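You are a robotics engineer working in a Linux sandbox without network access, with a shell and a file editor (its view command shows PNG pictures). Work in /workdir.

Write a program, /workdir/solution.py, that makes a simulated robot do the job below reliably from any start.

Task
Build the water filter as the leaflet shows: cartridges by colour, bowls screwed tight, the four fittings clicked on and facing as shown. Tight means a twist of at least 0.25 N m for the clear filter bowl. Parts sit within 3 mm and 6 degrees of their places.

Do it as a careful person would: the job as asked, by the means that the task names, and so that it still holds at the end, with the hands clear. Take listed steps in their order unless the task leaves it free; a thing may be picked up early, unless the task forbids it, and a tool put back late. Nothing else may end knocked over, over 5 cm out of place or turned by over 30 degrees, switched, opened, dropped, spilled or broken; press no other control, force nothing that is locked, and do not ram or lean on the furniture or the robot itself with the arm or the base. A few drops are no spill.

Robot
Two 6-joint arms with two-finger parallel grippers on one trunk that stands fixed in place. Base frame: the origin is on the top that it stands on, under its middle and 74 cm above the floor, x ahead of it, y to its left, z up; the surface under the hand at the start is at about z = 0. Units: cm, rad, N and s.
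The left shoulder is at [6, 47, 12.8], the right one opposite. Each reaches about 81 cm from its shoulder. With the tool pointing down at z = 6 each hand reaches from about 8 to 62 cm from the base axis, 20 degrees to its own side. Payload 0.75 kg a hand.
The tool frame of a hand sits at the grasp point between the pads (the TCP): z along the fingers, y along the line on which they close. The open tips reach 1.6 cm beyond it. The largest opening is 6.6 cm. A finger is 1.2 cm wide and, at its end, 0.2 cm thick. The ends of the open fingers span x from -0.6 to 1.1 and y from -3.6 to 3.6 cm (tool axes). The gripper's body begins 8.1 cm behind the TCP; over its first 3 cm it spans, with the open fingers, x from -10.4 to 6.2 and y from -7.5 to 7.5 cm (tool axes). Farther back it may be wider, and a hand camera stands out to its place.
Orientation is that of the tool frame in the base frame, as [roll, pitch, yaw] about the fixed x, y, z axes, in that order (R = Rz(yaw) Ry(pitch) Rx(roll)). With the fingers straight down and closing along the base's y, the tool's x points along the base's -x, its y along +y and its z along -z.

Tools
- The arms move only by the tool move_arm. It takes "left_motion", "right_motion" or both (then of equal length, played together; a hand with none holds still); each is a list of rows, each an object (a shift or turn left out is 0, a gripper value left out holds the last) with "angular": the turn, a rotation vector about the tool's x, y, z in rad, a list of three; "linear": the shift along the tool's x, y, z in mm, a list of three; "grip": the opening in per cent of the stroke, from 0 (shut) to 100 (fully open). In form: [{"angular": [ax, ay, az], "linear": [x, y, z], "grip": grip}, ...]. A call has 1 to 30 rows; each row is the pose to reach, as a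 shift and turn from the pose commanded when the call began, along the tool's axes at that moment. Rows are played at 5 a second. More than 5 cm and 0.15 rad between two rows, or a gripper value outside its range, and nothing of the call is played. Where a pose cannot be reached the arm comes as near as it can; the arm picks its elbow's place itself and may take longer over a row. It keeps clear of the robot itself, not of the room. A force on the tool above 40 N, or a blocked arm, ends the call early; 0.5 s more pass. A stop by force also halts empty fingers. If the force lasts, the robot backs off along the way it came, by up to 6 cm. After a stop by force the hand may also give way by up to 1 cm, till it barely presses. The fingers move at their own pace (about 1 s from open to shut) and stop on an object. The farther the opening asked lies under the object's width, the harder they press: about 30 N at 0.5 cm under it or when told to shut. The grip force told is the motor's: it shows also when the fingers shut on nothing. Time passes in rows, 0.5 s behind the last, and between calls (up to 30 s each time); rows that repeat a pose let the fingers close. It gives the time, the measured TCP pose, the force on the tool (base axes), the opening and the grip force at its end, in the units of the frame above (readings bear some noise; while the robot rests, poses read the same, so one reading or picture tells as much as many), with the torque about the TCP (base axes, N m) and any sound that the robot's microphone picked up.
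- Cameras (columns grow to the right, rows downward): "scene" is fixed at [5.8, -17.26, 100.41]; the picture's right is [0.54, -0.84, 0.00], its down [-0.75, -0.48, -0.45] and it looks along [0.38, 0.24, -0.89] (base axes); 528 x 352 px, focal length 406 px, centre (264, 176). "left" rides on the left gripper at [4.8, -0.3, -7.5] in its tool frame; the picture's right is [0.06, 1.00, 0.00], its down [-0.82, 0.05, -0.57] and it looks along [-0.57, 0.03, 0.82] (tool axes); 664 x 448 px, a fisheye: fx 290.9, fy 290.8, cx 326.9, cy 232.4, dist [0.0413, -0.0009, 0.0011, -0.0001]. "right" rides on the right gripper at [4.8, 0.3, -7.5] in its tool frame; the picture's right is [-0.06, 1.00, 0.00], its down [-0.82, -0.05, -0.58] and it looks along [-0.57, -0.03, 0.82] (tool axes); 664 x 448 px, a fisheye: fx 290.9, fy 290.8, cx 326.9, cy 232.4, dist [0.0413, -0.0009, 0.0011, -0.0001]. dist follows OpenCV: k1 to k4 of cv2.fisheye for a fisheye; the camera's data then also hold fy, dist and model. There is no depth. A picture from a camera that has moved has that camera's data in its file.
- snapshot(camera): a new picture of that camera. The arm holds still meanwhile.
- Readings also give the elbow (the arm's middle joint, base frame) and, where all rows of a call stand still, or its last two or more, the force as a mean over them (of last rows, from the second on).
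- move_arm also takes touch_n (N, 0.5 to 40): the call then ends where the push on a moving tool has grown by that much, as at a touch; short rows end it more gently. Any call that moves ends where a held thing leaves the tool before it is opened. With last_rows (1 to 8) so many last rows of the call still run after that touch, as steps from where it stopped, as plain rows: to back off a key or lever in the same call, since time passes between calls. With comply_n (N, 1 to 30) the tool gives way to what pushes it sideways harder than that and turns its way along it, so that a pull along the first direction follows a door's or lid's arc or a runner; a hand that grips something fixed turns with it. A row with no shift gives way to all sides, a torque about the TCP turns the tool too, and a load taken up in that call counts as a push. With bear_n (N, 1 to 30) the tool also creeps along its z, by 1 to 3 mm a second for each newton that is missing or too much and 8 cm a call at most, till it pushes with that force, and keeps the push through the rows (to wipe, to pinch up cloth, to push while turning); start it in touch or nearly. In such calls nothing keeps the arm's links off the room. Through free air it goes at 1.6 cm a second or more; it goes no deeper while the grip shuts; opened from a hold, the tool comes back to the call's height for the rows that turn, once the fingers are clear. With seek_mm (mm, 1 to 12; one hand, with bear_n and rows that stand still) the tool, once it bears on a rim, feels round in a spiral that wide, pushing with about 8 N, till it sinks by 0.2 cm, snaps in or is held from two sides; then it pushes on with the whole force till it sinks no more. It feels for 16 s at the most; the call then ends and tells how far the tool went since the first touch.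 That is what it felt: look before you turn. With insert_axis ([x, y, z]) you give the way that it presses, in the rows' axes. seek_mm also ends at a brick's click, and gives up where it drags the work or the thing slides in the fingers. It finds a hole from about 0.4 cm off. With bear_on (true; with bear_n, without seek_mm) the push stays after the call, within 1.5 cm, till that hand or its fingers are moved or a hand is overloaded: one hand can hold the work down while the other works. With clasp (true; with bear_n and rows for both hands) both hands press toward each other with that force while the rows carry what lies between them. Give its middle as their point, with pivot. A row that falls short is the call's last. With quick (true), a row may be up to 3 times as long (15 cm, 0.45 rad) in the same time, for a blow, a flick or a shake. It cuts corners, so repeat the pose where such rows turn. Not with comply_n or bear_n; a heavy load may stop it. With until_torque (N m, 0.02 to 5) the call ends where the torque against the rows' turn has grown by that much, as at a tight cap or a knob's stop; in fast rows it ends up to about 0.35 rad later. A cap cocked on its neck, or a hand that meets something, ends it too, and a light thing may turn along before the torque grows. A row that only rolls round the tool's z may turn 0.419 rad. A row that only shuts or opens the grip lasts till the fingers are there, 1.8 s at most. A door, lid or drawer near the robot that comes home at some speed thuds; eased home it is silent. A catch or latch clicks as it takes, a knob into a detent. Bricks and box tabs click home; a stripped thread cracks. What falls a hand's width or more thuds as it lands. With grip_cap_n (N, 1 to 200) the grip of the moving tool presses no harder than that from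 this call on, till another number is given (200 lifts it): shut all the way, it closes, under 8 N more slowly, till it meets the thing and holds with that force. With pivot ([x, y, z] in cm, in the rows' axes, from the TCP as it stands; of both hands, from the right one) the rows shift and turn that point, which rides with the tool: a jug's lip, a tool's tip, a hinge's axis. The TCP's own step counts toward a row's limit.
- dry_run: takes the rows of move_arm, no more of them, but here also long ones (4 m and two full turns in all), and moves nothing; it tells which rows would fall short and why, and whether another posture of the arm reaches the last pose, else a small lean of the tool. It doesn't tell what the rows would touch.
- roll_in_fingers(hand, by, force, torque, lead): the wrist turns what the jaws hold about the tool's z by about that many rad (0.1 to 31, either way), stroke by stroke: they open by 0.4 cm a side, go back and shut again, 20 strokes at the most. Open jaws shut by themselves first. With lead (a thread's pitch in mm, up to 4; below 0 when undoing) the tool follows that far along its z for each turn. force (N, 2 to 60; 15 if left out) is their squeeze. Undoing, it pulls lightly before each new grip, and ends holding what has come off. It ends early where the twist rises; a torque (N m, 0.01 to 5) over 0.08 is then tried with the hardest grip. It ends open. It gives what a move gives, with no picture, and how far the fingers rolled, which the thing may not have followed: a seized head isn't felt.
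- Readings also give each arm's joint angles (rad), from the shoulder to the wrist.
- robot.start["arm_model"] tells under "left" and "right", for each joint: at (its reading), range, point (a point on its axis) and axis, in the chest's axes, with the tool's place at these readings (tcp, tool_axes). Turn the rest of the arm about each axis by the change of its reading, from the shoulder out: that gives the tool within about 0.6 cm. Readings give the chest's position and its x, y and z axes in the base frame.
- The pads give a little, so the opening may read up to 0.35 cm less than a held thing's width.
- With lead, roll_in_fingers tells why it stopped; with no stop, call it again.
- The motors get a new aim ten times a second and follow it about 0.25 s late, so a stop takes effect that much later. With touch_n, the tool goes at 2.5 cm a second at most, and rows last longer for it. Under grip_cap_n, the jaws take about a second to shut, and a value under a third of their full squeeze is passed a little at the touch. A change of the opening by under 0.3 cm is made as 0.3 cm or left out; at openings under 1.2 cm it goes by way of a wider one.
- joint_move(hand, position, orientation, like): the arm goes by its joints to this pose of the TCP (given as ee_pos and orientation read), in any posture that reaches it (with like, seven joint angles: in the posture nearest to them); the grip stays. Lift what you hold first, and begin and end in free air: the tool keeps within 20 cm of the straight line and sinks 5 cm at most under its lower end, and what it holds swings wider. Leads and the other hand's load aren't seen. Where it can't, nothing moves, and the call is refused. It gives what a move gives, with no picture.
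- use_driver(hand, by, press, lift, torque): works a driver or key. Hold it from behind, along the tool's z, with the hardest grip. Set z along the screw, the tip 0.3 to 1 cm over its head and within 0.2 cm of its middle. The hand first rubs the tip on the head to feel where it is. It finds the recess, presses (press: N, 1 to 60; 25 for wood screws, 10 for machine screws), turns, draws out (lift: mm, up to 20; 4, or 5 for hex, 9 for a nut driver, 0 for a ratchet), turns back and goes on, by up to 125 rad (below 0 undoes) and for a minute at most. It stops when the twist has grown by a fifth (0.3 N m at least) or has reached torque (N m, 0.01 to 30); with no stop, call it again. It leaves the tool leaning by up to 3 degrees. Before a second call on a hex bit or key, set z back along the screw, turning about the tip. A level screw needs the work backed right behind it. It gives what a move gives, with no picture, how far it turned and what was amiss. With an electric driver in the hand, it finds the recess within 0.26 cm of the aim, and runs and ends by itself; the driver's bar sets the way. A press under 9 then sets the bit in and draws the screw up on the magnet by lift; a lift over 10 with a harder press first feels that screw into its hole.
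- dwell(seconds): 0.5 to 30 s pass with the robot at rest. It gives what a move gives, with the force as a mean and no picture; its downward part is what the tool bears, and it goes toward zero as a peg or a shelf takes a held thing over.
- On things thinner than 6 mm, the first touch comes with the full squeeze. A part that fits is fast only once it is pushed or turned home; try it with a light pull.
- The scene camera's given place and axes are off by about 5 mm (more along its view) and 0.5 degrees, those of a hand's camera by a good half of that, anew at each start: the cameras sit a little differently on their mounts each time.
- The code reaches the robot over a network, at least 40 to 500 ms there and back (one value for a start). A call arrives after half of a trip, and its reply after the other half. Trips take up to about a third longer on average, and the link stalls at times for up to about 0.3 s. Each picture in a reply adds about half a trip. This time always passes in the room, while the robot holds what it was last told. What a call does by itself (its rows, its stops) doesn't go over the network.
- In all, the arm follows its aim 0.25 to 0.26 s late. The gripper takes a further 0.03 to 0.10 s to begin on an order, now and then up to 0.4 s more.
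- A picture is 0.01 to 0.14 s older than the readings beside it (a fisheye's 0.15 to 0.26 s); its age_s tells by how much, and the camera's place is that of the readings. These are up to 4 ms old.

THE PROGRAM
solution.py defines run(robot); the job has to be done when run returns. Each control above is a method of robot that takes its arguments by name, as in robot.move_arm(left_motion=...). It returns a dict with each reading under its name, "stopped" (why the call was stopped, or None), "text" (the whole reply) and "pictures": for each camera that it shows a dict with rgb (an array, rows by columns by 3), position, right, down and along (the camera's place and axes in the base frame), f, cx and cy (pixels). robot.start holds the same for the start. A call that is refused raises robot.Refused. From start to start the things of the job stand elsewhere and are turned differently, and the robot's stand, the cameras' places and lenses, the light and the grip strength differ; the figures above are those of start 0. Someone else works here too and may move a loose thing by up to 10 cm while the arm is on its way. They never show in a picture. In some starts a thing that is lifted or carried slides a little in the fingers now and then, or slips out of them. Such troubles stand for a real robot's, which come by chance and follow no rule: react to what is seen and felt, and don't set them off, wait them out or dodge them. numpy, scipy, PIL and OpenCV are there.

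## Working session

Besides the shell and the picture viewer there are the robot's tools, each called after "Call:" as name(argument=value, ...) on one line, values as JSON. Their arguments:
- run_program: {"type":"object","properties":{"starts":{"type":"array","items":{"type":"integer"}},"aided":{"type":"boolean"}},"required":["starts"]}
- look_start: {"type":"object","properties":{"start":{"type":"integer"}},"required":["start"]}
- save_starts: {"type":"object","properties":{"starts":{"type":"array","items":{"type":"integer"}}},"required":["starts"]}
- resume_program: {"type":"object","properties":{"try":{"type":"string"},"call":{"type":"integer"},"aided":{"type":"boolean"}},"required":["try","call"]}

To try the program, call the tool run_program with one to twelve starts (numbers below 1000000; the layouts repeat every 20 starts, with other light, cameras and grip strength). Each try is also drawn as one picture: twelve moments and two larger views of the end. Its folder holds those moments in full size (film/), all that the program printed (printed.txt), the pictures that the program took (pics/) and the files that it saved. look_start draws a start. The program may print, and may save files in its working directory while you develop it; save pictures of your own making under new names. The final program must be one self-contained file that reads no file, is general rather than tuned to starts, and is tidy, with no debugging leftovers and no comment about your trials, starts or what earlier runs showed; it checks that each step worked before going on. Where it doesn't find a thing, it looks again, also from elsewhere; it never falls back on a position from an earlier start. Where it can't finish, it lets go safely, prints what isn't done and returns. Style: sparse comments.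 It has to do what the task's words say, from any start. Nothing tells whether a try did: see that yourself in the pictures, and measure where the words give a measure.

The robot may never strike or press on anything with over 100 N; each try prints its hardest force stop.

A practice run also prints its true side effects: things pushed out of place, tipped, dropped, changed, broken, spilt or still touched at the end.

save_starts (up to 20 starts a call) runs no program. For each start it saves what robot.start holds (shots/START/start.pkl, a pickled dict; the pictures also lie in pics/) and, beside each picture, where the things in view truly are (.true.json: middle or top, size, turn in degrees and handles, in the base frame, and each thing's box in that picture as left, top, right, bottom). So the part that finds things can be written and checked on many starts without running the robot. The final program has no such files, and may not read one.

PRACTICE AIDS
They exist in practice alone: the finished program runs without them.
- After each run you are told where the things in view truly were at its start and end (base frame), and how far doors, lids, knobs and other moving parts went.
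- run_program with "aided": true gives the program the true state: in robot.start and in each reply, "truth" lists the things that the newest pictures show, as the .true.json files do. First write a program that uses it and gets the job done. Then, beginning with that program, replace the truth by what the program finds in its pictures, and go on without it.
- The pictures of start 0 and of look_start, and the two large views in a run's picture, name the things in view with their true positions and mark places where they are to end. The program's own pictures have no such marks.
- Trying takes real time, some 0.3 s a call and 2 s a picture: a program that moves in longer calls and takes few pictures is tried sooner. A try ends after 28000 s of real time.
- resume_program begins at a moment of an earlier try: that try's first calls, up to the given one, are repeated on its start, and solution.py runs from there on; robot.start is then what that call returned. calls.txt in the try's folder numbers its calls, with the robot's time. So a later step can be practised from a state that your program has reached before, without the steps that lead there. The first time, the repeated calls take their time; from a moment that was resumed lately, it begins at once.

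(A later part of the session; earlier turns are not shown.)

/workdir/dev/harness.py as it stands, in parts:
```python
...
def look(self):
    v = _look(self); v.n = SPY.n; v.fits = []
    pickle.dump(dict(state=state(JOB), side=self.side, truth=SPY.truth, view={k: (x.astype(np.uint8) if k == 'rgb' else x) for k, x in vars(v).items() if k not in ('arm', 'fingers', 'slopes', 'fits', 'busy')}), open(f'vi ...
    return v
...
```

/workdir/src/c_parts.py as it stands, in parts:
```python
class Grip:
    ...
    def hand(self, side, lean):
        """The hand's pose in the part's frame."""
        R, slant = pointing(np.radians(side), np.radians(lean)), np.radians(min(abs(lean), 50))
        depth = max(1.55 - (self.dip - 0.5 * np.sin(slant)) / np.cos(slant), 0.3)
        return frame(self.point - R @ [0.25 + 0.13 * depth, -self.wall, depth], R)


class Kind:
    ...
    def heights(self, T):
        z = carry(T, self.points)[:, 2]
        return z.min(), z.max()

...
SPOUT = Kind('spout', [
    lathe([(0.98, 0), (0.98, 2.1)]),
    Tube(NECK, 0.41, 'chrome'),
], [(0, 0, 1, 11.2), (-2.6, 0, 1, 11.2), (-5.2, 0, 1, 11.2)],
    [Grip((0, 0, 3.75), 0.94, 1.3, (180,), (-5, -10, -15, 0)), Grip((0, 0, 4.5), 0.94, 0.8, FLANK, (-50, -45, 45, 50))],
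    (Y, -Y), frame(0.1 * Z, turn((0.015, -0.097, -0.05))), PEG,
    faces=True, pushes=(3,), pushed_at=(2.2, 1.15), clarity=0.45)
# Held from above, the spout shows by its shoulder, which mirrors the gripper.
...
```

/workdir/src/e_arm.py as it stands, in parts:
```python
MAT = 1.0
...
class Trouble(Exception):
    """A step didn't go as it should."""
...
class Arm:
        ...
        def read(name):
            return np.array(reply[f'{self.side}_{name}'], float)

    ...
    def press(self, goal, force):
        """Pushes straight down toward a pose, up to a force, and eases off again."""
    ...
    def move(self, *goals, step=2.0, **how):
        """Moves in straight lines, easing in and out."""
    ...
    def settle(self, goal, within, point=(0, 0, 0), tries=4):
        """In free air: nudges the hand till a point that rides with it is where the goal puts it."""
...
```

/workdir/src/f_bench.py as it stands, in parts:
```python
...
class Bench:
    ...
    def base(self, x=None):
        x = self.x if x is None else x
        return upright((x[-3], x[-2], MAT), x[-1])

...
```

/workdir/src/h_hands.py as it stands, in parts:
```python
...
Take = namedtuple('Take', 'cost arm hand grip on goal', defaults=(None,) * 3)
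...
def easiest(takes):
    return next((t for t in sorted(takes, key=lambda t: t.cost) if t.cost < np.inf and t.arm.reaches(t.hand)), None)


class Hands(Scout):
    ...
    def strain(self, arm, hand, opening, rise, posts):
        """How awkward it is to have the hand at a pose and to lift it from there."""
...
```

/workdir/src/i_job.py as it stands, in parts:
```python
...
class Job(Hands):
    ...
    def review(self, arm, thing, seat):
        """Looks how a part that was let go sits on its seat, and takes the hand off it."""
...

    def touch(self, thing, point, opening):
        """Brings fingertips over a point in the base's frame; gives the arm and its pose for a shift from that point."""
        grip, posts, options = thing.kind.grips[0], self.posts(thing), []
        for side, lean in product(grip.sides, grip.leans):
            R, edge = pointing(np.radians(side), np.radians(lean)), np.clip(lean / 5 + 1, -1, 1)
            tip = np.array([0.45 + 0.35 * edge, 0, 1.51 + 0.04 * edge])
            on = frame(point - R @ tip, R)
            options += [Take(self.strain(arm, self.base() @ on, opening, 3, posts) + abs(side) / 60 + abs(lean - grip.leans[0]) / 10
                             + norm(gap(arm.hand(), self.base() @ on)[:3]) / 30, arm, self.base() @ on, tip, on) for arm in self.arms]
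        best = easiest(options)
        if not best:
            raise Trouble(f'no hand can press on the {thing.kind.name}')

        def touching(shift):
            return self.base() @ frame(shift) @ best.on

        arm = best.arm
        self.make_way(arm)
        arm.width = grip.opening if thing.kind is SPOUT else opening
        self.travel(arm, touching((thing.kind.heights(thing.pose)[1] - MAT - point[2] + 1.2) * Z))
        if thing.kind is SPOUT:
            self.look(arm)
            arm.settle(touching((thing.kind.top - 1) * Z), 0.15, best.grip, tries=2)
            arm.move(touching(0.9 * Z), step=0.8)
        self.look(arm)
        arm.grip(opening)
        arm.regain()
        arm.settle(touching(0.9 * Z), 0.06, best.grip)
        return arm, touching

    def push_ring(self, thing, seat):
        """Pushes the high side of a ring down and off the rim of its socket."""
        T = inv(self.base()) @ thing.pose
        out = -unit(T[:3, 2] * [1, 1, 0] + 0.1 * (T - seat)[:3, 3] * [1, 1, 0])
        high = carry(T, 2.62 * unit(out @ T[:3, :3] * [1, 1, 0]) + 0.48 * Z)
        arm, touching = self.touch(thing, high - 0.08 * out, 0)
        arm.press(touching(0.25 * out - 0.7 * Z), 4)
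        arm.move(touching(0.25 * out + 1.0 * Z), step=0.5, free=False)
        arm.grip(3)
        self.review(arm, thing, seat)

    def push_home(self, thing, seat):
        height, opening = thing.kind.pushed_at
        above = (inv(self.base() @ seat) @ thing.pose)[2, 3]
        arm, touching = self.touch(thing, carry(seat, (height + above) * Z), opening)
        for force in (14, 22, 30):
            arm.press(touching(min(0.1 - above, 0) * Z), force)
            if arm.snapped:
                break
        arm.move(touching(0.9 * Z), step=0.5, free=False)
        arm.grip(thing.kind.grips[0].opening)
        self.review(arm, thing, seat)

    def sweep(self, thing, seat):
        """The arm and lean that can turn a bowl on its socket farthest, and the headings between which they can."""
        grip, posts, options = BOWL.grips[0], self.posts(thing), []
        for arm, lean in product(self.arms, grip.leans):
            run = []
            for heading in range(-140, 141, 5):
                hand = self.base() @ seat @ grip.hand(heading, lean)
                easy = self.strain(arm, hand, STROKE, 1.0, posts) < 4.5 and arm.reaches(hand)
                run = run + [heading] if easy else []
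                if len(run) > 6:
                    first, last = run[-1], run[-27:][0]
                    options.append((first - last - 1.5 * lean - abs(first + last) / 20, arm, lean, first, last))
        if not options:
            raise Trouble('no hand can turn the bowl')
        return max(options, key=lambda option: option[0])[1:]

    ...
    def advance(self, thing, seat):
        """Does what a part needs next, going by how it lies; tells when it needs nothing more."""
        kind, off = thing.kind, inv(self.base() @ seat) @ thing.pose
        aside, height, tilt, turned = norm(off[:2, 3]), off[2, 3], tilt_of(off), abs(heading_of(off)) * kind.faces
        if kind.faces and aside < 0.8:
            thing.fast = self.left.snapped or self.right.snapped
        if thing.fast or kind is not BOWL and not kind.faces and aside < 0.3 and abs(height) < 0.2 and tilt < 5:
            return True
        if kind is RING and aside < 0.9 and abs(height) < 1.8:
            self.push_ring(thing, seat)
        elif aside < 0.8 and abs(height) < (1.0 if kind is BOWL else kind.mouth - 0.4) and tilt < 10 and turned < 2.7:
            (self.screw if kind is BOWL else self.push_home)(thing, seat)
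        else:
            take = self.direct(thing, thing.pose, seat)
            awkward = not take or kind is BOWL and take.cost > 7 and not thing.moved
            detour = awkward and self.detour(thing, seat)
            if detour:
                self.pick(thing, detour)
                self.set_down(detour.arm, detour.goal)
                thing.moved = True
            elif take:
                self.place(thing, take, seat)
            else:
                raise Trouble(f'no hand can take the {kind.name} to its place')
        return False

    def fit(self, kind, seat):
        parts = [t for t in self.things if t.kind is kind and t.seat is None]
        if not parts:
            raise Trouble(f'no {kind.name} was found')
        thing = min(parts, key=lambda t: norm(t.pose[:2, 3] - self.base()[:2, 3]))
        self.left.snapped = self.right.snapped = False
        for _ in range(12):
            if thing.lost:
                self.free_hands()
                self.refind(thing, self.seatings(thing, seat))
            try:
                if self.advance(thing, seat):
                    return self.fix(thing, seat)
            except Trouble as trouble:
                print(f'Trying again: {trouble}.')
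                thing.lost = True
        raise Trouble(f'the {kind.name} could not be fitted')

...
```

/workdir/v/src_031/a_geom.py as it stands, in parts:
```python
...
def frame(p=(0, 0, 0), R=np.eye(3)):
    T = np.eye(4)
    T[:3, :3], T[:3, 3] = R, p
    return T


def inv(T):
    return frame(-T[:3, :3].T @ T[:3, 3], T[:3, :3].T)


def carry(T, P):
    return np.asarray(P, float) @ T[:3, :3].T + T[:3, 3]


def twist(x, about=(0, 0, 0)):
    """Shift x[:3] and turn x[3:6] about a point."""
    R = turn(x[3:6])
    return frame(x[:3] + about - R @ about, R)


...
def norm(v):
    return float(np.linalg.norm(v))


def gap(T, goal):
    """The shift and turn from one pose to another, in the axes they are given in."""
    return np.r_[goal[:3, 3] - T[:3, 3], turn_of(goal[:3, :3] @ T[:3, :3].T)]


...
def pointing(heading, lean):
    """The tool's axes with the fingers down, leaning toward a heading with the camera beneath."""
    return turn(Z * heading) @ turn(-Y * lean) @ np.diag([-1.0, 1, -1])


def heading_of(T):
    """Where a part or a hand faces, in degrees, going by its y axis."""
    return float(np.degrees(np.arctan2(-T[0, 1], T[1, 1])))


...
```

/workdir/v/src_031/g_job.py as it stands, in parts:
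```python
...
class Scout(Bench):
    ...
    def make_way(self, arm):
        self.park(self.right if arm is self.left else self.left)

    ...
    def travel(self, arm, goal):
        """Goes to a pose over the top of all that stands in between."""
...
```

```bash
cd /workdir; cat src/f_bench.py src/g_job.py
```

```text
KIT = {RING: 3, PLUG: 3, CARTRIDGES['yellow']: 1, CARTRIDGES['green']: 1, LEVER: 1, BOWL: 3,
       CARTRIDGES['dark']: 1, GAUGE: 1, ELBOW: 1, SPOUT: 1}

# What pictures teach of each arm: its joints' offsets, the place of its root, the place of its camera,
# and an error that holds only near one pose. Then the base's x, y and yaw.
ARM_SPREAD = np.r_[0.02, 0.012, 0.01, 0.05, 0.035, 0.05, np.repeat([0.5, 0.008, 0.3, 0.006, 0.04, 0.0025], 3)]
SPREAD = np.r_[ARM_SPREAD, ARM_SPREAD, 2.0, 2.0, 0.06]
CREEP, SHOVE = np.array([0.015, 0.015, 0.0004]), np.array([1.2, 1.2, 0.1])  # how the base may have moved
STANDING = np.array([0.5, 0.5, 0.2, 0.008, 0.008, 0.1])
LIKELY = np.array([0.5, 0.5, 0.3, 0.03, 0.03, 0.1])
FALLEN = np.array([0.5, 0.5, 0.5, 0.15, 0.15, 0.2])


class Thing:
    """A part: loose at `pose` in the robot's frame, or fitted at `seat` in the base's."""

    def __init__(self, kind, pose, spread):
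        self.kind, self.seat, self.lost, self.fast, self.moved = kind, None, False, False, False
        self.tries = []  # the poses from which a hand has gone for it
        self.place(pose, spread)

    def place(self, pose, spread=0.4 * STANDING):
        self.pose, self.doubt = pose, np.diag(spread ** 2)

    def middle(self):
        return carry(self.pose, self.kind.middle)


def posts_of(posts, T):
    """Upright cylinders round a part that stands or lies at T: x, y, top, radius."""
    slant = np.sqrt(max(0, 1 - T[2, 2] ** 2))
    return np.vstack([np.c_[carry(T, np.c_[posts[:, :2], share * posts[:, 3]]) + slant * posts[:, 2:3] * Z, posts[:, 2]]
                      for share in ((1,) if T[2, 2] > 0.98 else (0.15, 0.5, 0.85))])


class Bench:
    """Keeps track of what stands where."""

    def __init__(self, robot):
        self.robot, self.things, self.stands = robot, [], np.zeros((0, 4))
        self.x, self.doubt, self.landmarks = np.zeros(len(SPREAD)), np.diag(SPREAD ** 2), list(BASE.pieces)
        self.left, self.right = self.arms = [Arm(robot, side, self.x[self.share(side)]) for side in ('left', 'right')]

    def share(self, side):
        first = len(ARM_SPREAD) * (side == 'right')
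        return slice(first, first + len(ARM_SPREAD))

    def base(self, x=None):
        x = self.x if x is None else x
        return upright((x[-3], x[-2], MAT), x[-1])

    def fix(self, thing, seat):
        """Counts a part as fitted; the opaque ones help to keep the base in sight."""
        thing.seat = seat
        if thing.kind in (*CARTRIDGES.values(), PLUG):
            self.landmarks += [Solid(carry(seat, p.points), p.colour, p.weight) for p in thing.kind.pieces]

    def standing(self, skip=None):
        """The base and the parts that aren't in a hand, with their poses."""
        base, away = self.base(), (skip, self.left.held, self.right.held)
        return [(BASE, base)] + [(t.kind, t.pose if t.seat is None else base @ t.seat)
                                 for t in self.things if t not in away and not t.lost]

    def posts(self, skip=None):
        pedestals = [(*arm.chain.shoulder[:2], 20, 11.2) for arm in self.arms]
        return np.vstack([posts_of(kind.posts, T) for kind, T in self.standing(skip)] + pedestals)

    def room(self, points, posts):
        """How far each point is from the things that stand about."""
        beside = np.linalg.norm(points[:, None, :2] - posts[:, :2], axis=2) - posts[:, 3]
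        above = points[:, None, 2] - posts[:, 2]
        return np.where((beside > 0) & (above > 0), np.hypot(beside, above), np.maximum(beside, above)).min(1)

    def floor(self, points, posts):
        """The height of what lies under each point."""
        over = np.linalg.norm(points[:, None, :2] - posts[:, :2], axis=2) < posts[:, 3] + 0.1
        return np.where(over, posts[:, 2], MAT).max(1)

    def scene(self, view, standing, camera=None):
        """The fingers, what they hold and things that stand about, in the frame of a hand's camera."""
        arm = view.arm
        back = inv(arm.camera(view.q) if camera is None else camera)
        held = [(arm.held.kind.pieces, inv(arm.mount) @ arm.hold)] if arm.held else []
        return [(view.fingers, inv(arm.mount))] + [(kind.pieces, back @ T) for kind, T in standing] + held

    def track(self, view):
        """Improves what is known of the arm and of the base's place; tells whether the base was seen."""
        arm, mine = view.arm, self.share(view.arm.side)
        here, keep = arm.camera(view.q)[:3, 3], np.ones(len(self.x))
        keep[mine][18:], arm.looked_from = np.exp(-0.1 - norm(here - arm.looked_from) / 8), here
        self.x *= keep
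        self.doubt = keep[:, None] * self.doubt * keep + np.diag((1 - keep ** 2) * SPREAD ** 2)
        others = self.standing()[1:]

        def sight(x):
            return inv(arm.camera(view.q, x[mine])) @ self.base(x)

        guess = sight(self.x)
        J = np.array([gap(guess, sight(self.x + 1e-4 * d)) for d in np.eye(len(self.x))]).T / 1e-4
        best = None
        for moved in (CREEP, SHOVE):
            doubt = self.doubt + np.diag(np.r_[np.zeros(len(self.x) - 3), moved ** 2])
            root = np.linalg.cholesky(J @ doubt @ J.T)
            fit = Fit(view, self.landmarks, lambda z: twist(root @ z, guess[:3, 3]) @ guess, 6,
                      lambda T: self.scene(view, others, self.base() @ inv(T)))
            if best is None or fit.share > max(best[0].share + 0.15, 0.7) and fit.count > 60:
                best = fit, doubt, doubt @ J.T @ np.linalg.inv(root).T
            if fit.share > 0.75 or fit.edges.weight.sum() < 50:
                break
        fit, self.doubt, gain = best
        seen = fit.share > 0.6 and fit.count > 15
        if seen:
            self.x += gain @ fit.x
            self.doubt = self.doubt - gain @ (np.eye(6) - fit.cov) @ gain.T
        return seen

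    def measure(self, view, thing, pose, doubt):
        """Fits a part near a pose. The fit holds the pose that it found, and the doubt that is left."""
        back, others = inv(view.arm.camera(view.q)), self.scene(view, self.standing(thing))
        root, middle = np.linalg.cholesky(doubt), carry(pose, thing.kind.middle)
        fit = Fit(view, thing.kind.pieces, lambda x: back @ twist(root @ x, middle) @ pose, 6, lambda T: others)
        fit.pose, fit.doubt = twist(root @ fit.x, middle) @ pose, root @ fit.cov @ root.T
        return fit

    def see(self, view, thing, slack, poses=None):
        """Looks for a part where it was, or at the best of some poses; tells whether it is there."""
        doubt = thing.doubt + np.diag(np.r_[slack, slack, 0.08, 0.004, 0.004, 0.01] ** 2)
        fit = max((self.measure(view, thing, pose, doubt) for pose in poses or [thing.pose]), key=lambda f: f.share * f.count)
        seen = fit.share > thing.kind.clarity and fit.count > 20
        if seen:
            thing.pose, thing.doubt = fit.pose, fit.doubt
        return seen

    def see_held(self, view):
        """Measures how the part sits in the fingers; tells whether it was seen."""
        arm = view.arm
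        pieces, others = arm.grasp.pieces or arm.held.kind.pieces, self.scene(view, self.standing())[:-1]
        fits = []
        for spread in (0.25, 0.8):
            play = spread * arm.grasp.play
            fit = Fit(view, pieces, lambda x: inv(arm.mount) @ twist(x * play) @ arm.hold, 6, lambda T: others)
            fits.append((fit.share - 0.1 * len(fits), fit.count, twist(fit.x * play) @ arm.hold))
            if fit.share > 0.7 and fit.count > 15:
                break
        share, count, hold = max(fits, key=lambda f: f[0])
        seen = share > 0.5 and count > 15
        if seen:
            arm.hold = hold
        return seen

    def search(self, view, thing, cells, spread):
        """The best fits of a part in the cells of a level grid, leaving out those on other parts."""
        kind, camera = thing.kind, view.arm.camera(view.q)
        taken = np.array([carry(T, k.middle) for k, T in self.standing(thing)])

        def vacant(pose):
            return np.linalg.norm(taken - carry(pose, kind.middle), axis=1).min() > 1.8

        found = scan(view, camera, kind.pieces, cells, 5.0, self.scene(view, [])[:1])
        poses = [pose for score, pose in found[:40] if score > 0.25 and vacant(pose)]
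        fits = [self.measure(view, thing, pose, np.diag(spread ** 2)) for pose in poses[:8]]
        return sorted((f for f in fits if f.share > kind.clarity + 0.11 and f.count > 25 and vacant(f.pose)),
                      key=lambda f: -f.share * np.sqrt(f.count))

    def grid(self, middle, radius):
        """Spots on the mat and on the base round a point."""
        spots = np.array([[x, y, 0] for x in range(-35, 36, 5) for y in range(-35, 36, 5)], float)
        spots = spots[np.linalg.norm(spots, axis=1) < radius] + [*middle[:2], MAT]
        local = np.abs(carry(inv(self.base()), spots))
        return spots + SLAB * Z * ((local[:, :1] < 6.4) & (local[:, 1:2] < 13.8))

    def missing(self, kind):
        return KIT[kind] - sum(t.kind is kind for t in self.things)

    def collect(self, view):
        """Looks all over a picture for the parts of the kit that haven't been found."""
        spots = self.grid(view.arm.camera(view.q)[:3, 3], 33)
        for kind in filter(self.missing, KIT):
            free = spots[self.room(spots * [1, 1, 0] + MAT * Z, self.posts()) > -1.5] * [1, 1, 0] + MAT * Z
            cells = [upright(p, self.x[-1]) @ kind.rest for p in free]
            for fit in self.search(view, Thing(kind, frame(), STANDING), cells, STANDING):
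                if self.missing(kind) and self.room(fit.pose[None, :3, 3], self.posts())[0] > 1.2:
                    self.things.append(Thing(kind, fit.pose, 0.5 * STANDING))
                    stand = posts_of(kind.stand, upright((*fit.pose[:2, 3], MAT), self.x[-1]))
                    self.stands = np.vstack([self.stands, stand])
HIGH = 17.5


def pose(p, heading=0.0, lean=0.0):
    return frame(p, pointing(np.radians(heading), np.radians(lean)))


def raised(T, by):
    return frame(Z * by) @ T


class Scout(Bench):
    """Moves the hands about and finds the things."""

    def park(self, arm):
        goal = pose((24, 36 * arm.sign, 25), -20 * arm.sign)
        if norm(gap(arm.hand(), goal)[:3]) > 4:
            self.travel(arm, goal)

    def make_way(self, arm):
        self.park(self.right if arm is self.left else self.left)

    def lowest(self, arm, hand):
        """The lowest point of the hand and its load."""
        low = min(hand[2, 3] - 1.7, carry(hand, HOUSING)[:, 2].min())
        return min(low, arm.held.kind.heights(hand @ arm.hold)[0] - 0.3) if arm.held else low

    def within_reach(self, arm, hand):
        """The pose, drawn toward the shoulder as far as it has to be."""
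        for _ in range(30):
            if arm.reaches(hand, 0.5):
                break
            to = unit((arm.chain.shoulder - hand[:3, 3] + 20 * hand[:3, 2]) * [1, 1, 0])
            hand = frame(to if norm(hand[:2, 3] - arm.chain.shoulder[:2]) > 35 else -to) @ hand
        return hand

    def over(self, arm, hand, level):
        """The pose, raised till the hand and its load are above a level."""
        return self.within_reach(arm, raised(hand, max(0, level - self.lowest(arm, hand))))

    def climb(self, arm, level):
        if self.lowest(arm, arm.hand()) < level - 0.5:
            arm.move(self.over(arm, arm.hand(), level))

    def travel(self, arm, goal):
        """Goes to a pose over the top of all that stands in between."""
        start = arm.hand()
        way = gap(start, goal)
        line = start[:3, 3] + np.linspace(0, 1, 20)[:, None] * way[:3]
        tops = [kind.heights(T)[1] for kind, T in self.standing()
                if np.linalg.norm(line[:, :2] - T[:2, 3], axis=1).min() < (18 if kind is BASE else 11)]
        unknown = not self.things or any(thing.lost and thing is not arm.held for thing in self.things)
        level = HIGH - 1.7 if unknown else max(tops, default=MAT) + 2.0
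        if norm(way[:2]) < 1.5 and norm(way[3:]) < 0.2:
            level = MAT
        self.climb(arm, level)
        arm.regain()
        stops = [self.over(arm, goal, level)] if self.lowest(arm, goal) < level - 0.1 else []
        if abs(arm.roll(goal) - arm.roll(start)) > 120:
            middle = (arm.hand()[:3, 3] + goal[:3, 3]) / 2
            heading = arm.outward(middle) + (arm.roll(goal) + arm.roll(start)) / 2
            stops.insert(0, self.over(arm, pose(middle, heading), level))
        if not arm.move(*stops, goal):
            raise Trouble(f'the {arm.side} arm was stopped on its way')

    def look(self, arm, hand=None):
        """Takes a picture, from a pose if one is given, and keeps track of the base with it."""
        if hand is not None:
            self.travel(arm, self.within_reach(arm, hand))
        view = arm.look()
        view.tracked = self.track(view)
        return view

    def visit(self, arm, x, y, z, heading, lean):
        """Looks from a pose that is given for the left hand, relative to the base."""
        view = self.look(arm, self.base() @ pose((x, y * arm.sign, z), heading * arm.sign, lean))
        arm.find_fingers(view)
        return view

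    def find_base(self):
        view = View(self.robot.snapshot(camera='scene')['pictures']['scene'])
        cells = [upright((x, y, MAT), yaw) for x in range(15, 66, 10) for y in range(-30, 31, 10) for yaw in np.linspace(-0.6, 0.6, 13)]
        for _, guess in scan(view, view.read, BASE.pieces, cells, 10, [])[:4]:
            self.x[-3:] = *guess[:2, 3], turn_of(guess[:3, :3])[2]
            if self.visit(self.left, -1, 8, 18, 0, 0).tracked:
                return
        raise Trouble('the base was not found')

    def calibrate(self, arm):
        places = ((-1, 8, 18, 0, 0), (2, 6, 17, -50, 5), (2, -2, 17, -55, 35), (-2, 8, 17, -95, 15), (-9, 4, 17, 20, 20))
        for _ in range(2):
            if sum(self.visit(arm, *place).tracked for place in places) > 3 and arm.mount_share:
                return
        raise Trouble(f'the {arm.side} camera could not be calibrated')

    def survey(self, arm, places):
        for view in [self.visit(arm, *place) for place in places]:
            self.collect(view)

    def prepare(self):
        for arm in self.arms:
            self.park(arm)
        self.find_base()
        for arm in self.arms:
            self.calibrate(arm)
            self.survey(arm, ((-11, 4, 18, 0, 0), (-11, 24, 18, 0, 0), (1, 26, 18, 0, 0)))
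            self.park(arm)
        for arm in self.arms:
            if any(map(self.missing, KIT)):
                self.survey(arm, ((-8, 10, 16, -40, 0), (-4, 20, 16, -40, 0), (-7, 32, 16, 30, 0), (-14, 22, 16, 20, 10)))
                self.park(arm)

    def sightings(self, view, thing, poses, spot):
        """Fits of a part that was lost: at the given poses, else anywhere round a spot and however it may lie."""
        kind, spots = thing.kind, self.grid(spot, 13)
        fits = [self.measure(view, thing, T, np.diag(LIKELY ** 2)) for T in poses]
        yield from sorted((f for f in fits if f.share > kind.clarity + 0.15 and f.count > 25), key=lambda f: -f.share)[:1]
        fits = self.search(view, thing, [upright(p, self.x[-1]) @ kind.rest for p in spots], STANDING)[:1]
        fits += self.search(view, thing, [kind.laid(R, p) for p in spots for R in kind.falls()], FALLEN)[:2]
        yield from sorted(fits, key=lambda f: -f.share)

    def refind(self, thing, poses):
        """Looks round the place where a part was last seen, and then at it from another side."""
        last, poses = thing.middle(), [thing.pose, *poses]
        for x, y, heading in ((0, 0, 0), (0, 0, 50), (-9, 0, 0), (0, 12, 0), (0, -12, 0), (7, 0, -30),
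                              (-10, 14, 0), (-10, -14, 0), (0, 26, 0), (0, -26, 0), (-20, 0, 0)):
            spot = np.r_[last[:2] + (x, y), HIGH]
            arm = min(self.arms, key=lambda a: norm(a.chain.shoulder - spot) + 0.3 * norm(a.hand()[:3, 3] - spot))
            self.make_way(arm)
            arm.width = STROKE
            for fit in self.sightings(self.look(arm, pose(spot, -heading * arm.sign)), thing, poses, spot):
                thing.pose, thing.doubt = fit.pose, fit.doubt
                turned = heading_of(arm.hand()) - np.copysign(60, arm.roll(arm.hand()))
                if self.see(self.look(arm, pose(np.r_[thing.middle()[:2], HIGH], turned)), thing, 0.15):
                    thing.lost = False
                    return
        raise Trouble(f'the {thing.kind.name} was not found again')
```

```bash
cd /workdir; cat src/h_hands.py; cat dev/harness.py dev/xl.py dev/full.py dev/x_drop.py dev/x_some.py dev/which.py dev/show.py
```

```text
SPINS = np.array([upright((0, 0, 0), np.radians(a)) for a in range(-180, 180, 10)])
Take = namedtuple('Take', 'cost arm hand grip on goal', defaults=(None,) * 3)


def both(points, opening):
    """Points of one finger, on both."""
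    return np.vstack([(points + Y * opening / 2) * [1, side, 1] for side in (1, -1)])


def steep(hands):
    """Those of some poses in which the fingers point down and close about level."""
    return np.nonzero((hands[:, 2, 2] < -0.57) & (np.abs(hands[:, 2, 1]) < 0.45))[0]


def easiest(takes):
    return next((t for t in sorted(takes, key=lambda t: t.cost) if t.cost < np.inf and t.arm.reaches(t.hand)), None)


class Hands(Scout):
    """Takes parts up and carries them. A take has the hand `on` its part, and the part's `goal` in the base's frame."""

    def strain(self, arm, hand, opening, rise, posts):
        """How awkward it is to have the hand at a pose and to lift it from there."""
        wrist = hand[:3, 3] - 20 * hand[:3, 2] - arm.chain.shoulder
        far, near = max(norm(wrist), norm(wrist + Z * rise)), norm(wrist[:2])
        if far > 59 or near < 14 or abs(arm.roll(hand)) > 165:
            return np.inf
        points = carry(hand, np.vstack([both(SHANK, opening), HOUSING]))
        behind = 15 - carry(inv(self.base()), points)[:, 0].max()
        room = min(self.room(points, posts).min(), points[:, 2].min() - MAT, behind)
        if room < 0.2:
            return np.inf
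        return max(0, far - 53) ** 2 / 5 + max(0, 24 - near) / 3 + 2 * max(0, 1.8 - room) ** 2 + 10 * abs(hand[2, 1])

    def takes(self, thing, T, leans=None):
        """The best ways to take a part that lies at T, for each arm, grip and lean."""
        posts = self.posts(thing)
        under = np.vstack([posts, self.stands])
        for rank, grip in enumerate(thing.kind.grips):
            tips = np.vstack([both(TIP, grip.opening), both(TIP, grip.width)])
            for lean in leans or grip.leans:
                hands, options = T @ np.array([grip.hand(side, lean) for side in grip.sides]), []
                for hand in hands[steep(hands)]:
                    low = carry(hand, tips)
                    lift = max(0, np.max(self.floor(low, under) + 0.02 - low[:, 2]))
                    if lift < grip.dip - 0.12:
                        cost = 12 * rank + 6 * lift + abs(heading_of(hand)) / 30 + abs(175 - tilt_of(hand)) / 10
                        cost += 7 * sum(norm(gap(hand, tried) * [1, 1, 1, 6, 6, 6]) < 1.5 for tried in thing.tries)
                        options.append((cost, raised(hand, lift)))
                for arm in self.arms:
                    takes = [Take(cost + self.strain(arm, hand, grip.opening, 4, posts), arm, hand, grip, inv(T) @ hand)
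                             for cost, hand in options]
                    yield from filter(None, [easiest([t]) for t in takes] if thing.kind.faces else [easiest(takes)])

    def plan(self, thing, takes, seat, low, high):
        """The easiest of some takes with which a part can be held between two heights over a seat."""
        posts, goals, options = self.posts(thing), seat[None] if thing.kind.faces else seat @ SPINS, []
        for take in takes:
            hands = raised(self.base(), low) @ goals @ take.on
            for k in steep(hands):
                cost = self.strain(take.arm, hands[k], take.grip.opening, high - low, posts) + abs(heading_of(hands[k])) / 60
                options.append(take._replace(cost=take.cost + cost, hand=hands[k], goal=goals[k]))
        return easiest(options)

    def direct(self, thing, T, seat):
        return self.plan(thing, self.takes(thing, T), seat, 1.9 * (thing.kind is RING), thing.kind.mouth + 0.8)

    def detour(self, thing, seat):
        """The take that sets a part down on the mat, more upright or within better reach."""
        kind, base, best = thing.kind, self.base(), (95 + tilt_of(thing.pose), None)
        takes, posts = list(self.takes(thing, thing.pose, range(-130, 131, 10))), np.vstack([self.posts(thing), self.stands])
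        strips = np.array([[[x, y + strip, 0] for x in np.arange(-14, 5, 0.5) for y in np.arange(-4, 4, 0.5)] for strip in range(-28, 29, 8)])
        spots = [s[np.argmax(np.minimum(self.room(carry(base, s), posts), 4.6) - 0.01 * np.abs(s[:, 0] + 10))] for s in strips]
        for rest in (kind.laid(R, spot) for R in kind.falls() for spot in spots):
            room = self.room(carry(base @ rest, kind.points[::3]) * [1, 1, 0] + MAT * Z, posts).min()
            take = room > 0.3 and tilt_of(rest) < best[0] and self.plan(thing, takes, rest, 0, 6)
            if take and take.cost + tilt_of(rest) < best[0]:
                onward = self.direct(thing, base @ rest, seat)
                cost = take.cost + (onward.cost if onward else 100) + tilt_of(rest) + 2 * max(0, 1.2 - room)
                best = min(best, (cost, take), key=lambda option: option[0])
        return best[1]

    def pick(self, thing, take):
        arm, grip, kind = take.arm, take.grip, thing.kind

        def goal(height):
            return raised(thing.pose @ take.on, height)

        over = kind.heights(thing.pose)[1] + 2.6 - goal(0)[2, 3]
        thing.tries.append(goal(0))
        self.make_way(arm)
        arm.width = grip.opening
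        self.travel(arm, goal(over))
        for height, slack in ((over, 0.8), (0.45, 0.25)):
            if height < over:
                arm.move(goal(height), step=0.8)
            if not self.see(self.look(arm), thing, slack):
                raise Trouble(f'the {kind.name} is not where it was')
            arm.settle(goal(height), 0.2, tries=2)
        arm.settle(goal(0), 0.08, 1.0 * Z)
        arm.grip(0, kind.squeeze)
        if abs(arm.opening - grip.width + 0.1) > min(0.45, 0.5 * grip.width):
            raise Trouble(f'the fingers missed the {kind.name}')
        hold = inv(arm.hand()) @ thing.pose
        point, axis = carry(hold, grip.point), hold[:3, 2]
        centring = twist(np.r_[0, -grip.wall - point[1], 0, axis[1] * np.cross(Y, axis)], point)
        arm.held, arm.grasp, arm.hold = thing, grip, centring @ hold
        arm.move(raised(arm.hand(), 2.5), step=0.8)
        self.watch(arm, needed=True)

    def watch(self, arm, needed=False):
        """Looks at the base and at the part in the hand."""
        if not self.see_held(self.look(arm)) and needed and not self.see_held(self.look(arm)):
            raise Trouble(f'the {arm.held.kind.name} is not seen in the hand')

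    def offset(self, arm, goal):
        """How far the held part is from a goal."""
        return (inv(self.base()) @ arm.hand() @ arm.hold - goal)[:3, 3]

    def centred(self, arm, goal, height):
        """The hand's pose that holds its part straight over a goal."""
        return raised(self.base() @ goal, height) @ inv(arm.hold)

    def align(self, arm, goal, height, within):
        """Brings the held part over its goal by sight."""
        for patience in (1, 1, 1.5, 2, 2.5, 3):
            self.watch(arm, needed=True)
            if self.strain(arm, self.centred(arm, goal, height), arm.grasp.width, 0, self.posts()) == np.inf:
                raise Trouble(f'the {arm.held.kind.name} has slid too far in the fingers')
            off = self.offset(arm, goal) - height * Z
            close = norm(off[:2]) < 0.25 and abs(off[2]) < 0.5
            if arm.settle(self.centred(arm, goal, height), patience * within, arm.hold[:3, 3]) and close:
                return
        raise Trouble(f'the {arm.held.kind.name} would not line up')

    def set_down(self, arm, goal):
        """Stands the held part on the mat or on its holder."""
        for height, move in ((5.5, self.travel), (1.6, Arm.move)):
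            move(arm, self.centred(arm, goal, height))
            self.watch(arm)
            arm.settle(self.centred(arm, goal, height), 0.08, arm.hold[:3, 3])
        arm.move(self.centred(arm, goal, 0.5), step=0.5, free=False)
        arm.press(self.centred(arm, goal, 0), 3)
        self.watch(arm)
        self.leave(arm, self.release(arm))

    def release(self, arm):
        thing = arm.let_go()
        arm.grip(arm.grasp.opening - 0.3)
        return thing

    def leave(self, arm, thing):
        """Lifts the open hand off a part."""
        hand = arm.hand()
        arm.move(raised(hand, max(thing.kind.heights(thing.pose)[1] + 2.6 - hand[2, 3], 1)), step=0.8)

    def free_hands(self):
        """Puts back what is held, opens the fingers and lifts them clear."""
        for arm in self.arms:
            if arm.held:
                with suppress(Trouble):
                    self.set_down(arm, inv(self.base()) @ arm.held.pose)
            if arm.held:
                self.release(arm)
            if self.lowest(arm, arm.hand()) < HIGH - 2.2:
                arm.grip(arm.opening + 1.2)
                self.climb(arm, HIGH - 1.7)
import pickle, time, base64, zlib, traceback
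np.set_printoptions(precision=2, suppress=True, linewidth=200)
class Spy:
    def __init__(s, robot, n=0):
        s.r, s.start, s.Refused, s.n, s.truth, s.out = robot, robot.start, robot.Refused, n, None, open('log.txt', 'w')
        s.clock = 0; s.snaps = 0
    def __getattr__(s, name):
        def f(**kw):
            t0 = time.time(); r = getattr(s.r, name)(**kw); s.n += 1; dt = f'[{time.time()-t0:.1f}s {r.get("clock", s.clock):.0f}]'
            s.clock = r.get('clock', s.clock)
            if r.get('truth'): s.truth = r['truth']
            opts = {k: v for k, v in kw.items() if 'motion' not in k and k not in ('like', 'position', 'orientation')}
            side = kw.get('hand') or ('left' if 'left_motion' in kw else 'right')
            if name == 'snapshot': s.snaps += 1; log('  #', s.n, dt, 'snapshot', kw['camera'], s.snaps)
            else:
                extra = [l for l in r['text'].split('\n') if not l.startswith(('left_', 'right_', 'clock', 'chest', 'left joints', 'right joints'))]
                log('  #', s.n, dt, name, len(kw.get(side + '_motion', [])), opts or '', r.get(side + '_ee_pos'), 'F', r.get(side + '_wrist_force'), 'T', r.get(side + '_torque'), 'o', r.get(side + '_opening'), r.get(side + '_gripper_force'), r['stopped'] or '', ' | '.join(extra))
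            return r
        return f
SPY = None
def log(*a):
    print(*a, file=SPY.out, flush=True)
def say(*a):
    log(*a); print(*a)
ALL = {k.name: k for k in KIT}
ARMF = ['q', 'aim', 'aim_known', 'bias', 'told_mount', 'mount', 'mount_share', 'width', 'hold', 'opening', 'looked_from', 'snapped', 'stopped', 'torque', 'force']
GRIPS = [g for k in KIT for g in k.grips]
def state(job):
    return dict(n=SPY.n, model={k: SPY.start[k] for k in ('arm_model', 'chest position', 'chest axes')}, x=job.x, doubt=job.doubt, stands=job.stands,
        things=[(t.kind.name, {k: v for k, v in vars(t).items() if k != 'kind'}) for t in job.things],
        arms=[({k: getattr(a, k) for k in ARMF}, job.things.index(a.held) if a.held else None, GRIPS.index(a.grasp) if a.grasp else None) for a in job.arms])
def mark(job, tag):
    pickle.dump(state(job), open(f'ck_{tag}.pkl', 'wb')); log('CHECKPOINT', tag, SPY.n, 'clock', SPY.clock)
def restore(robot, s):
    job = Job.__new__(Job); job.robot = robot; job.things = []
    job.x, job.doubt, job.stands, job.landmarks = s['x'].copy(), s['doubt'].copy(), s['stands'], list(BASE.pieces)
    for name, d in s['things']:
        t = Thing(ALL[name], frame(), STANDING); vars(t).update(d); job.things.append(t)
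        if t.seat is not None: job.fix(t, next(st[1] for st in STEPS if st[0] is t.kind and norm((st[1] - t.seat)[:3, 3]) < 1))
    job.arms = []
    for side, (d, h, g) in zip(('left', 'right'), s['arms']):
        a = Arm.__new__(Arm); vars(a).update(d); a.robot, a.side, a.sign = robot, side, 1 if side == 'left' else -1
        a.chain = Chain(s['model'], side); a.held = None if h is None else job.things[h]; a.grasp = None if g is None else GRIPS[g]
        a.x = job.x[job.share(side)]; job.arms.append(a)
    job.left, job.right = job.arms
    return job
RESUME = None
JOB = None
def begin(robot):
    global SPY, JOB
    SPY = Spy(robot)
    if RESUME:
        s = pickle.loads(zlib.decompress(base64.b64decode(RESUME))); SPY.n = s['n']; SPY.start = {**robot.start, **s['model']}
        JOB = restore(SPY, s)
    else: JOB = Job(SPY)
    return JOB
_look = Arm.look
def look(self):
    v = _look(self); v.n = SPY.n; v.fits = []
    pickle.dump(dict(state=state(JOB), side=self.side, truth=SPY.truth, view={k: (x.astype(np.uint8) if k == 'rgb' else x) for k, x in vars(v).items() if k not in ('arm', 'fingers', 'slopes', 'fits', 'busy')}), open(f'view_{v.n:04d}.pkl', 'wb'))
    return v
Arm.look = look
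_fit = Fit.__init__
def fit_init(self, view, pieces, *a, **k):
    _fit(self, view, pieces, *a, **k)
    name = next((kind.name for kind in [BASE, *KIT] if kind.pieces[0] is pieces[0]), 'fingers')
    if SPY: log('      fit', getattr(view, 'n', 0), name, f'{self.share:.2f} {self.count:.0f}', f'|x|={norm(self.x):.1f}', self.x if len(self.x) == 6 else '')
    if SPY and hasattr(view, 'fits') and len(self.good):
        view.fits.append((name, self.edges.pixels(self.place(self.x)), self.good)); pickle.dump(view.fits, open(f'fits_{view.n:04d}.pkl', 'wb'))
Fit.__init__ = fit_init
def truths(word=''):
    T = SPY.truth or []
    T = T['things'] if isinstance(T, dict) else T
    return [(t['name'], t['centre'], t['yaw'], t['tilt']) for t in T if word in t['name']]
def mine(word,T): return min(truths(word),key=lambda t:norm(np.array(t[1][:2])-T[:2,3]),default=None)
def nearest(job,kind): return min((t for t in job.things if t.kind is kind and t.seat is None),key=lambda t:norm(t.pose[:2,3]-job.base()[:2,3]))
def brief(a):
    if isinstance(a,Arm): return a.side
    if isinstance(a,Thing): return a.kind.name+brief(a.pose)
    if isinstance(a,Kind): return a.name
    if isinstance(a,Take): return f'<{a.cost:.1f} {a.arm.side} g{GRIPS.index(a.grip) if a.grip in GRIPS else ""} lean {180-tilt_of(a.on):.0f} side {heading_of(a.on):.0f} hand h{heading_of(a.hand):.0f} l{180-tilt_of(a.hand):.0f} goal {brief(a.goal)}>'
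    if isinstance(a,np.ndarray): return f'{a[:3,3]}t{tilt_of(a):.0f}h{heading_of(a):.0f}' if a.shape==(4,4) else str(a)
    if isinstance(a,(list,tuple)): return '('+' '.join(brief(x) for x in a[:6])+')'
    if isinstance(a,float): return f'{a:.2f}'
    return 'view' if isinstance(a,View) else 'fn' if callable(a) else str(a)
def traced(cls,name,loud=False):
    f=getattr(cls,name)
    def g(self,*a,**k):
        try: r=f(self,*a,**k)
        except Exception as e:
            if not getattr(e,'told',0): e.told=1; log(f'!! {SPY.n} {name}: {type(e).__name__} {e}')
            raise
        (say if loud else log)(f'{SPY.n} {name}',brief(a),'->',brief(r)); return r
    setattr(cls,name,g)
for _n in 'insert set_down push_home touch screw sweep stroke pick align release detour refind push_ring offset find_base calibrate survey travel free_hands advance'.split(): traced(Job,_n)
traced(Arm,'press'); traced(Arm,'settle')
_jfit=Job.fit
def jfit(self,kind,seat,*a):
    mark(self,f'{SPY.n:04d}'); log('=====',kind.name,seat[:3,3]); return _jfit(self,kind,seat,*a)
Job.fit=jfit
_watch=Job.watch
def watch(self,arm,*a,**k):
    try: return _watch(self,arm,*a,**k)
    finally:
        if arm.held:
            T=arm.hand()@arm.hold; log('   held',brief(T),'hold',arm.hold[:3,3],'lean',round(180-tilt_of(arm.hold),1),'truth',mine(arm.held.kind.name.split()[-1],T))
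Job.watch=watch
_review=Job.review
def review(self,arm,thing,seat):
    _review(self,arm,thing,seat); off=inv(self.base()@seat)@thing.pose
    log(f'{SPY.n} REVIEW',thing.kind.name,off[:3,3],f'tilt {tilt_of(off):.1f} yaw {heading_of(off):.1f}','truth',mine(thing.kind.name.split()[-1],thing.pose),'base',self.x[-3:]*[1,1,57.3],truths('base'))
Job.review=review
_place=Job.place
def place(self,thing,take,seat):
    log(f'{SPY.n} PLACE',brief(thing),brief(take)); return _place(self,thing,take,seat)
Job.place=place
ONLY=None
def run(robot):
    job=begin(robot); t0=time.time()
    try:
        if not RESUME: job.prepare()
        bad=[]
        for kind,seat,place in job.to_do():
            if ONLY and kind not in ONLY: continue
            if kind is PLUG and any(k in CARTRIDGES.values() and abs(y-seat[1,3])<1 for k,y in bad): continue
            try: job.fit(kind,seat)
            except Trouble as e:
                say('SKIP',SPY.n,kind.name,place,e); bad.append((kind,seat[1,3]))
                job.free_hands()
                for arm in job.arms: job.park(arm)
                job.things=[t for t in job.things if not t.lost]
                SPY.snapshot(camera='scene'); log('TRUTH',truths())
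    except Trouble as e: say('Stopped:',e)
    except Exception: say(traceback.format_exc()[-900:])
    mark(job,'end')
    if ONLY: job.to_do=lambda: []
    job.finish(); SPY.snapshot(camera='scene'); log('TRUTH',truths()); say('calls',SPY.n,'pics',SPY.snaps,'real',round(time.time()-t0))
# PLAN: start -> [(step, what)], what = ('drop', share of the way, height of its lowest point) | ('off', dx, dy) | ('twist',) | None
_run=run; TODO=[None]
_travel=Job.travel
def travel(self,arm,goal):
    w=TODO[0]
    if arm.held and w and w[0]=='drop':
        TODO[0]=None; self.climb(arm,w[2]); s=arm.hand()
        if w[1]: arm.move(self.over(arm,twist(gap(s,goal)*w[1]*[1,1,0,1,1,1],s[:3,3])@s,w[2]))
        t=arm.let_go(); arm.grip(arm.opening+1.0); arm.grip(0); log('DROPPED',t.kind.name,brief(t.pose)); raise Trouble('test drop of '+t.kind.name)
    return _travel(self,arm,goal)
Job.travel=travel
_align=Job.align
def align(self,arm,goal,h,within):
    w=TODO[0]
    if w and w[0]=='off': TODO[0]=None; goal=frame((w[1],w[2],0))@goal
    return _align(self,arm,goal,h,within)
Job.align=align
_rev=Job.review
def rev(self,arm,thing,seat):
    w=TODO[0]
    if w and w[0]=='twist' and self.strokes:
        TODO[0]=None; log('TWIST before',(SPY.snapshot(camera=arm.side) and 0),mine('bowl',arm.hand()))
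        arm.grip(0)
        for k in range(12):
            start, axis = arm.hand(), carry(self.base() @ seat, (0, 0, 0))
            if k==0: s0=start; arm.regain()
            aims,_,_=arm.course([twist(np.r_[0,0,0,0,0,np.radians(0.5*(k+1))],axis)@s0])
            arm.send(aims*3); SPY.snapshot(camera=arm.side); log('TWIST',k,round(heading_of(arm.hand())-heading_of(s0),2),arm.torque,mine('bowl',arm.hand()))
        arm.relax(); arm.grip(STROKE)
    return _rev(self,arm,thing,seat)
Job.review=rev; Job.strokes=0
_stroke=Job.stroke
def stroke(self,*a): self.strokes+=1; return _stroke(self,*a)
Job.stroke=stroke
_ref=Job.refind
def refind(self,thing,poses):
    try: _ref(self,thing,poses)
    finally: log(f'{SPY.n} REFOUND',not thing.lost,brief(thing),thing.middle(),'truth',mine(thing.kind.name.split()[-1],thing.pose))
Job.refind=refind
_fit2=Job.fit
def run(robot):
    plan=PLAN[which(robot)]; STEPS[:]=[STEPS[k] for k,_ in plan]; whats=[w for _,w in plan]
    global ONLY; ONLY=list(KIT)
    def fit(self,kind,seat):
        TODO[0]=whats[[s[1] is seat for s in STEPS].index(True)]; return _fit2(self,kind,seat)
    Job.fit=fit
    _run(robot)
_run=run
def run(robot):
    n=which(robot); keep=SOME[n]
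    STEPS[:]=[STEPS[k] for k in keep]
    global ONLY; ONLY=list(KIT)
    _run(robot)
STARTS={(35.52, 22.18, 23.16): 0, (32.36, 14.5, 25.48): 1, (29.41, 19.79, 31.1): 2, (36.05, 21.3, 23.15): 3, (33.98, 24.48, 23.16): 4, (32.5, 14.27, 28.31): 5, (33.89, 24.56, 23.15): 6, (32.37, 14.53, 23.08): 7, (32.86, 13.22, 23.08): 8, (35.24, 22.58, 23.22): 9, (30.02, 18.86, 27.57): 10, (30.0, 18.88, 27.91): 11, (32.99, 12.94, 23.11): 12, (28.73, 20.8, 30.59): 13, (32.39, 14.45, 23.06): 14, (31.65, 15.86, 23.12): 15, (30.04, 18.71, 26.56): 16, (31.54, 16.17, 23.15): 17, (32.22, 14.79, 23.06): 18, (30.75, 17.66, 26.94): 19}
def which(robot):
    p=np.array(robot.start['left_ee_pos']); return min(STARTS.items(),key=lambda kv:norm(p-kv[0]))[1]
import sys; sys.path.insert(0,'/workdir/dev')
from vis import *
import os
exec(open('/workdir/dev/harness.py').read().split('_look = Arm.look')[0])
def rundir(r): return sorted(glob.glob(f'/workdir/runs/{int(r):03d}_*'))[0] if str(r).isdigit() else '/workdir/runs/'+r
def load(r,n):
    d=pickle.load(open(f'{rundir(r)}/view_{n:04d}.pkl','rb')); job=restore(None,d['state']); v=View.__new__(View); vars(v).update(d['view'])
    v.rgb=v.rgb.astype(np.float32); v.slopes={}; v.busy=busy(v.shade('chrome')); v.arm=getattr(job,d['side']); v.fingers=fingers(v.arm.opening); v.truth=d['truth']
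    return job,v
def numbers(r): return [int(f[-8:-4]) for f in sorted(glob.glob(f'{rundir(r)}/view_*.pkl'))]
def picture(r,n,scale=1.0,crop=None,dots=True,gamma=0.8):
    d=pickle.load(open(f'{rundir(r)}/view_{n:04d}.pkl','rb')); im=(255*(d['view']['rgb']/255)**gamma).astype(np.uint8)
    im=cv2.resize(im,None,fx=scale,fy=scale,interpolation=cv2.INTER_CUBIC if scale>1 else cv2.INTER_AREA); f=f'{rundir(r)}/fits_{n:04d}.pkl'
    if dots and os.path.exists(f):
        for name,uv,good in pickle.load(open(f,'rb')):
            for u,g in zip(uv,good): cv2.circle(im,tuple(np.round(((u+.5)*scale-.5)*8).astype(int)),6,(0,255,0) if g else (255,0,255),-1,cv2.LINE_AA,3)
    im=im[::-1,::-1]
    if crop: im=im[int(crop[1]*scale):int(crop[3]*scale),int(crop[0]*scale):int(crop[2]*scale)]
    im=np.ascontiguousarray(im); cv2.putText(im,str(n),(3,14),0,0.5,(255,255,0),1); return im
def draw(v,fits,scale=1.0,crop=None,text=''):
    im=cv2.resize((255*(v.rgb/255)**0.8).astype(np.uint8),None,fx=scale,fy=scale,interpolation=cv2.INTER_CUBIC if scale>1 else cv2.INTER_AREA)
    for f in fits:
        if len(f.good):
            for u,g in zip(f.edges.pixels(f.place(f.x)),f.good): cv2.circle(im,tuple(np.round(((u+.5)*scale-.5)*8).astype(int)),6,(0,255,0) if g else (255,0,255),-1,cv2.LINE_AA,3)
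    im=im[::-1,::-1]
    if crop: im=im[int(crop[1]*scale):int(crop[3]*scale),int(crop[0]*scale):int(crop[2]*scale)]
    im=np.ascontiguousarray(im); cv2.putText(im,text,(3,14),0,0.45,(255,255,0),1); return im
if __name__=='__main__':
    import argparse
    p=argparse.ArgumentParser(); p.add_argument('run'); p.add_argument('n',nargs='*',type=int); p.add_argument('-s',type=float,default=0.8); p.add_argument('-c',type=int,default=3); p.add_argument('--crop',type=int,nargs=4); p.add_argument('-p',action='store_true'); p.add_argument('-o',default='a')
    a=p.parse_args(); N=numbers(a.run)
    ns=[n if n in N else min(N,key=lambda m:abs(m-n)) for n in a.n] or N
    mont([picture(a.run,n,a.s,a.crop,not a.p) for n in ns],f'/workdir/v/{a.o}.png',cols=min(a.c,len(ns)))
```

```bash
cd /workdir; python3 - <<'E'
import re
p='src/i_job.py'; s=open(p).read()
old=s[s.index("    def touch(self"):s.index("    def push_ring(self")]
new='''    def touch(self, thing, point, opening, yaw=0.0):
        """Brings fingertips over a point in the base's frame; gives the arm and its pose for a shift and turn at that point."""
        grip, posts, options = thing.kind.grips[0], self.posts(thing), []
        for side, lean in product(grip.sides, grip.leans):
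            R, edge = pointing(np.radians(side), np.radians(lean)), np.clip(lean / 5 + 1, -1, 1)
            tip = np.array([0.45 + 0.35 * edge, 0, 1.51 + 0.04 * edge])
            on = frame(point - R @ tip, R)
            options += [Take(self.strain(arm, self.base() @ on, opening, 3, posts) + abs(side) / 60 + abs(lean - grip.leans[0]) / 10
                             + norm(gap(arm.hand(), self.base() @ on)[:3]) / 30, arm, self.base() @ on, tip, on) for arm in self.arms]
        best = easiest(options)
        if not best:
            raise Trouble(f'no hand can press on the {thing.kind.name}')

        def touching(shift, yaw=yaw):
            return self.base() @ twist(np.r_[shift, 0, 0, yaw], point) @ best.on

        arm, over = best.arm, thing.kind.heights(thing.pose)[1] - MAT - point[2] + 1.2
        self.make_way(arm)
        arm.width = opening
        self.travel(arm, touching(over * Z))
        if thing.kind is SPOUT:
            self.look(arm)
            arm.settle(touching(over * Z), 0.15, best.grip, tries=2)
            arm.move(touching(0.9 * Z), step=0.8)
        self.look(arm)
        arm.settle(touching((0.45 if thing.kind is SPOUT else 0.9) * Z), 0.06, best.grip)
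        return arm, touching

'''
s=s.replace(old,new)
old=s[s.index("    def push_home(self"):s.index("    def sweep(self")]
new='''    def push_home(self, thing, seat):
        """Pushes on a part with the fingertips. The spout is held lightly meanwhile, turned to face as it should."""
        kind, off = thing.kind, inv(self.base() @ seat) @ thing.pose
        height, opening = kind.pushed_at
        above = np.clip(off[2, 3], 0, 0.2) if kind is SPOUT else off[2, 3]
        arm, touching = self.touch(thing, carry(seat, (height + above) * Z), opening, np.radians(heading_of(off)) * (kind is SPOUT))
        if kind is SPOUT:
            arm.grip(0, 6)
            arm.move(touching(0.4 * Z, 0), free=False)
        for force in (14, 22, 30):
            arm.press(touching(min(0.1 - above, 0) * Z, 0), force)
            if arm.snapped:
                break
        if kind is not SPOUT:
            arm.move(touching(0.9 * Z), step=0.5, free=False)
        arm.grip(kind.grips[0].opening)
        self.review(arm, thing, seat)

'''
s=s.replace(old,new)
s=s.replace("and tilt < 10 and turned < 2.7:","and tilt < 10 and turned < (15 if kind is SPOUT else 2.7):")
old=s[s.index("        for _ in range(12):\n            if thing.lost"):s.index("        raise Trouble(f'the {kind.name} could not be fitted')")]
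new=old.replace('range(12)','range(20)')
s=s.replace(old,new)
open(p,'w').write(s)
p='src/c_parts.py'; s=open(p).read()
s=s.replace("pushed_at=(2.2, 1.15)","pushed_at=(2.2, 2.7)")
open(p,'w').write(s)
E
echo "SOME={k:[15] for k in range(20)}" > /tmp/some.py
python3 dev/build.py dev/harness.py dev/xl.py dev/full.py dev/which.py dev/x_some.py /tmp/some.py; cat dev/final.py; cat dev/lg.sh
```

```text
"""final.py RUN: end errors of the fittings from the logs' truth, with the program's own last review"""
import sys,glob,re,numpy as np
for r in sys.argv[1:]:
  for d in sorted(glob.glob(f'/workdir/runs/{int(r):03d}_*'),key=lambda s:int(s.split('start')[1])):
    L=open(d+'/log.txt').read().split('\n'); T=[l for l in L if l.startswith('TRUTH')]
    if not T: continue
    T=eval(T[-1][6:]); b=next((t for t in T if 'base' in t[0]),None)
    if not b: continue
    out=[]
    for name,z in (('gauge',6.3),('elbow',5.2),('lever',5.1),('spout',9.2)):
        t=next((t for t in T if name in t[0]),None); rev=[re.search(r'yaw (\S+)',l).group(1) for l in L if 'REVIEW' in l and name in l.split('[')[0]]
        out.append(f'{name} '+(f'{(t[2]-b[2]+180)%360-180:+.0f} dz{t[1][2]-z:+.1f}' if t else '?')+' ('+' '.join(rev)+')')
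    print(d.split('/')[-1],' | '.join(out))
#!/bin/bash
# lg.sh RUN_start FROM TO [width]: compact log between two calls
awk -v a=$2 -v b=$3 '/^  # /{n=$2} n>=a && n<=b' /workdir/runs/$1/log.txt | sed -E "s/\[[0-9.]+s ([0-9]+)\]/t\1/; s/; the commanded.*//; s/stops so far.*//; s/0 \{'hand': '(left|right)'\}/\1/; s/ +/ /g; s/\[ /[/g" | cut -c1-${4:-170}
```

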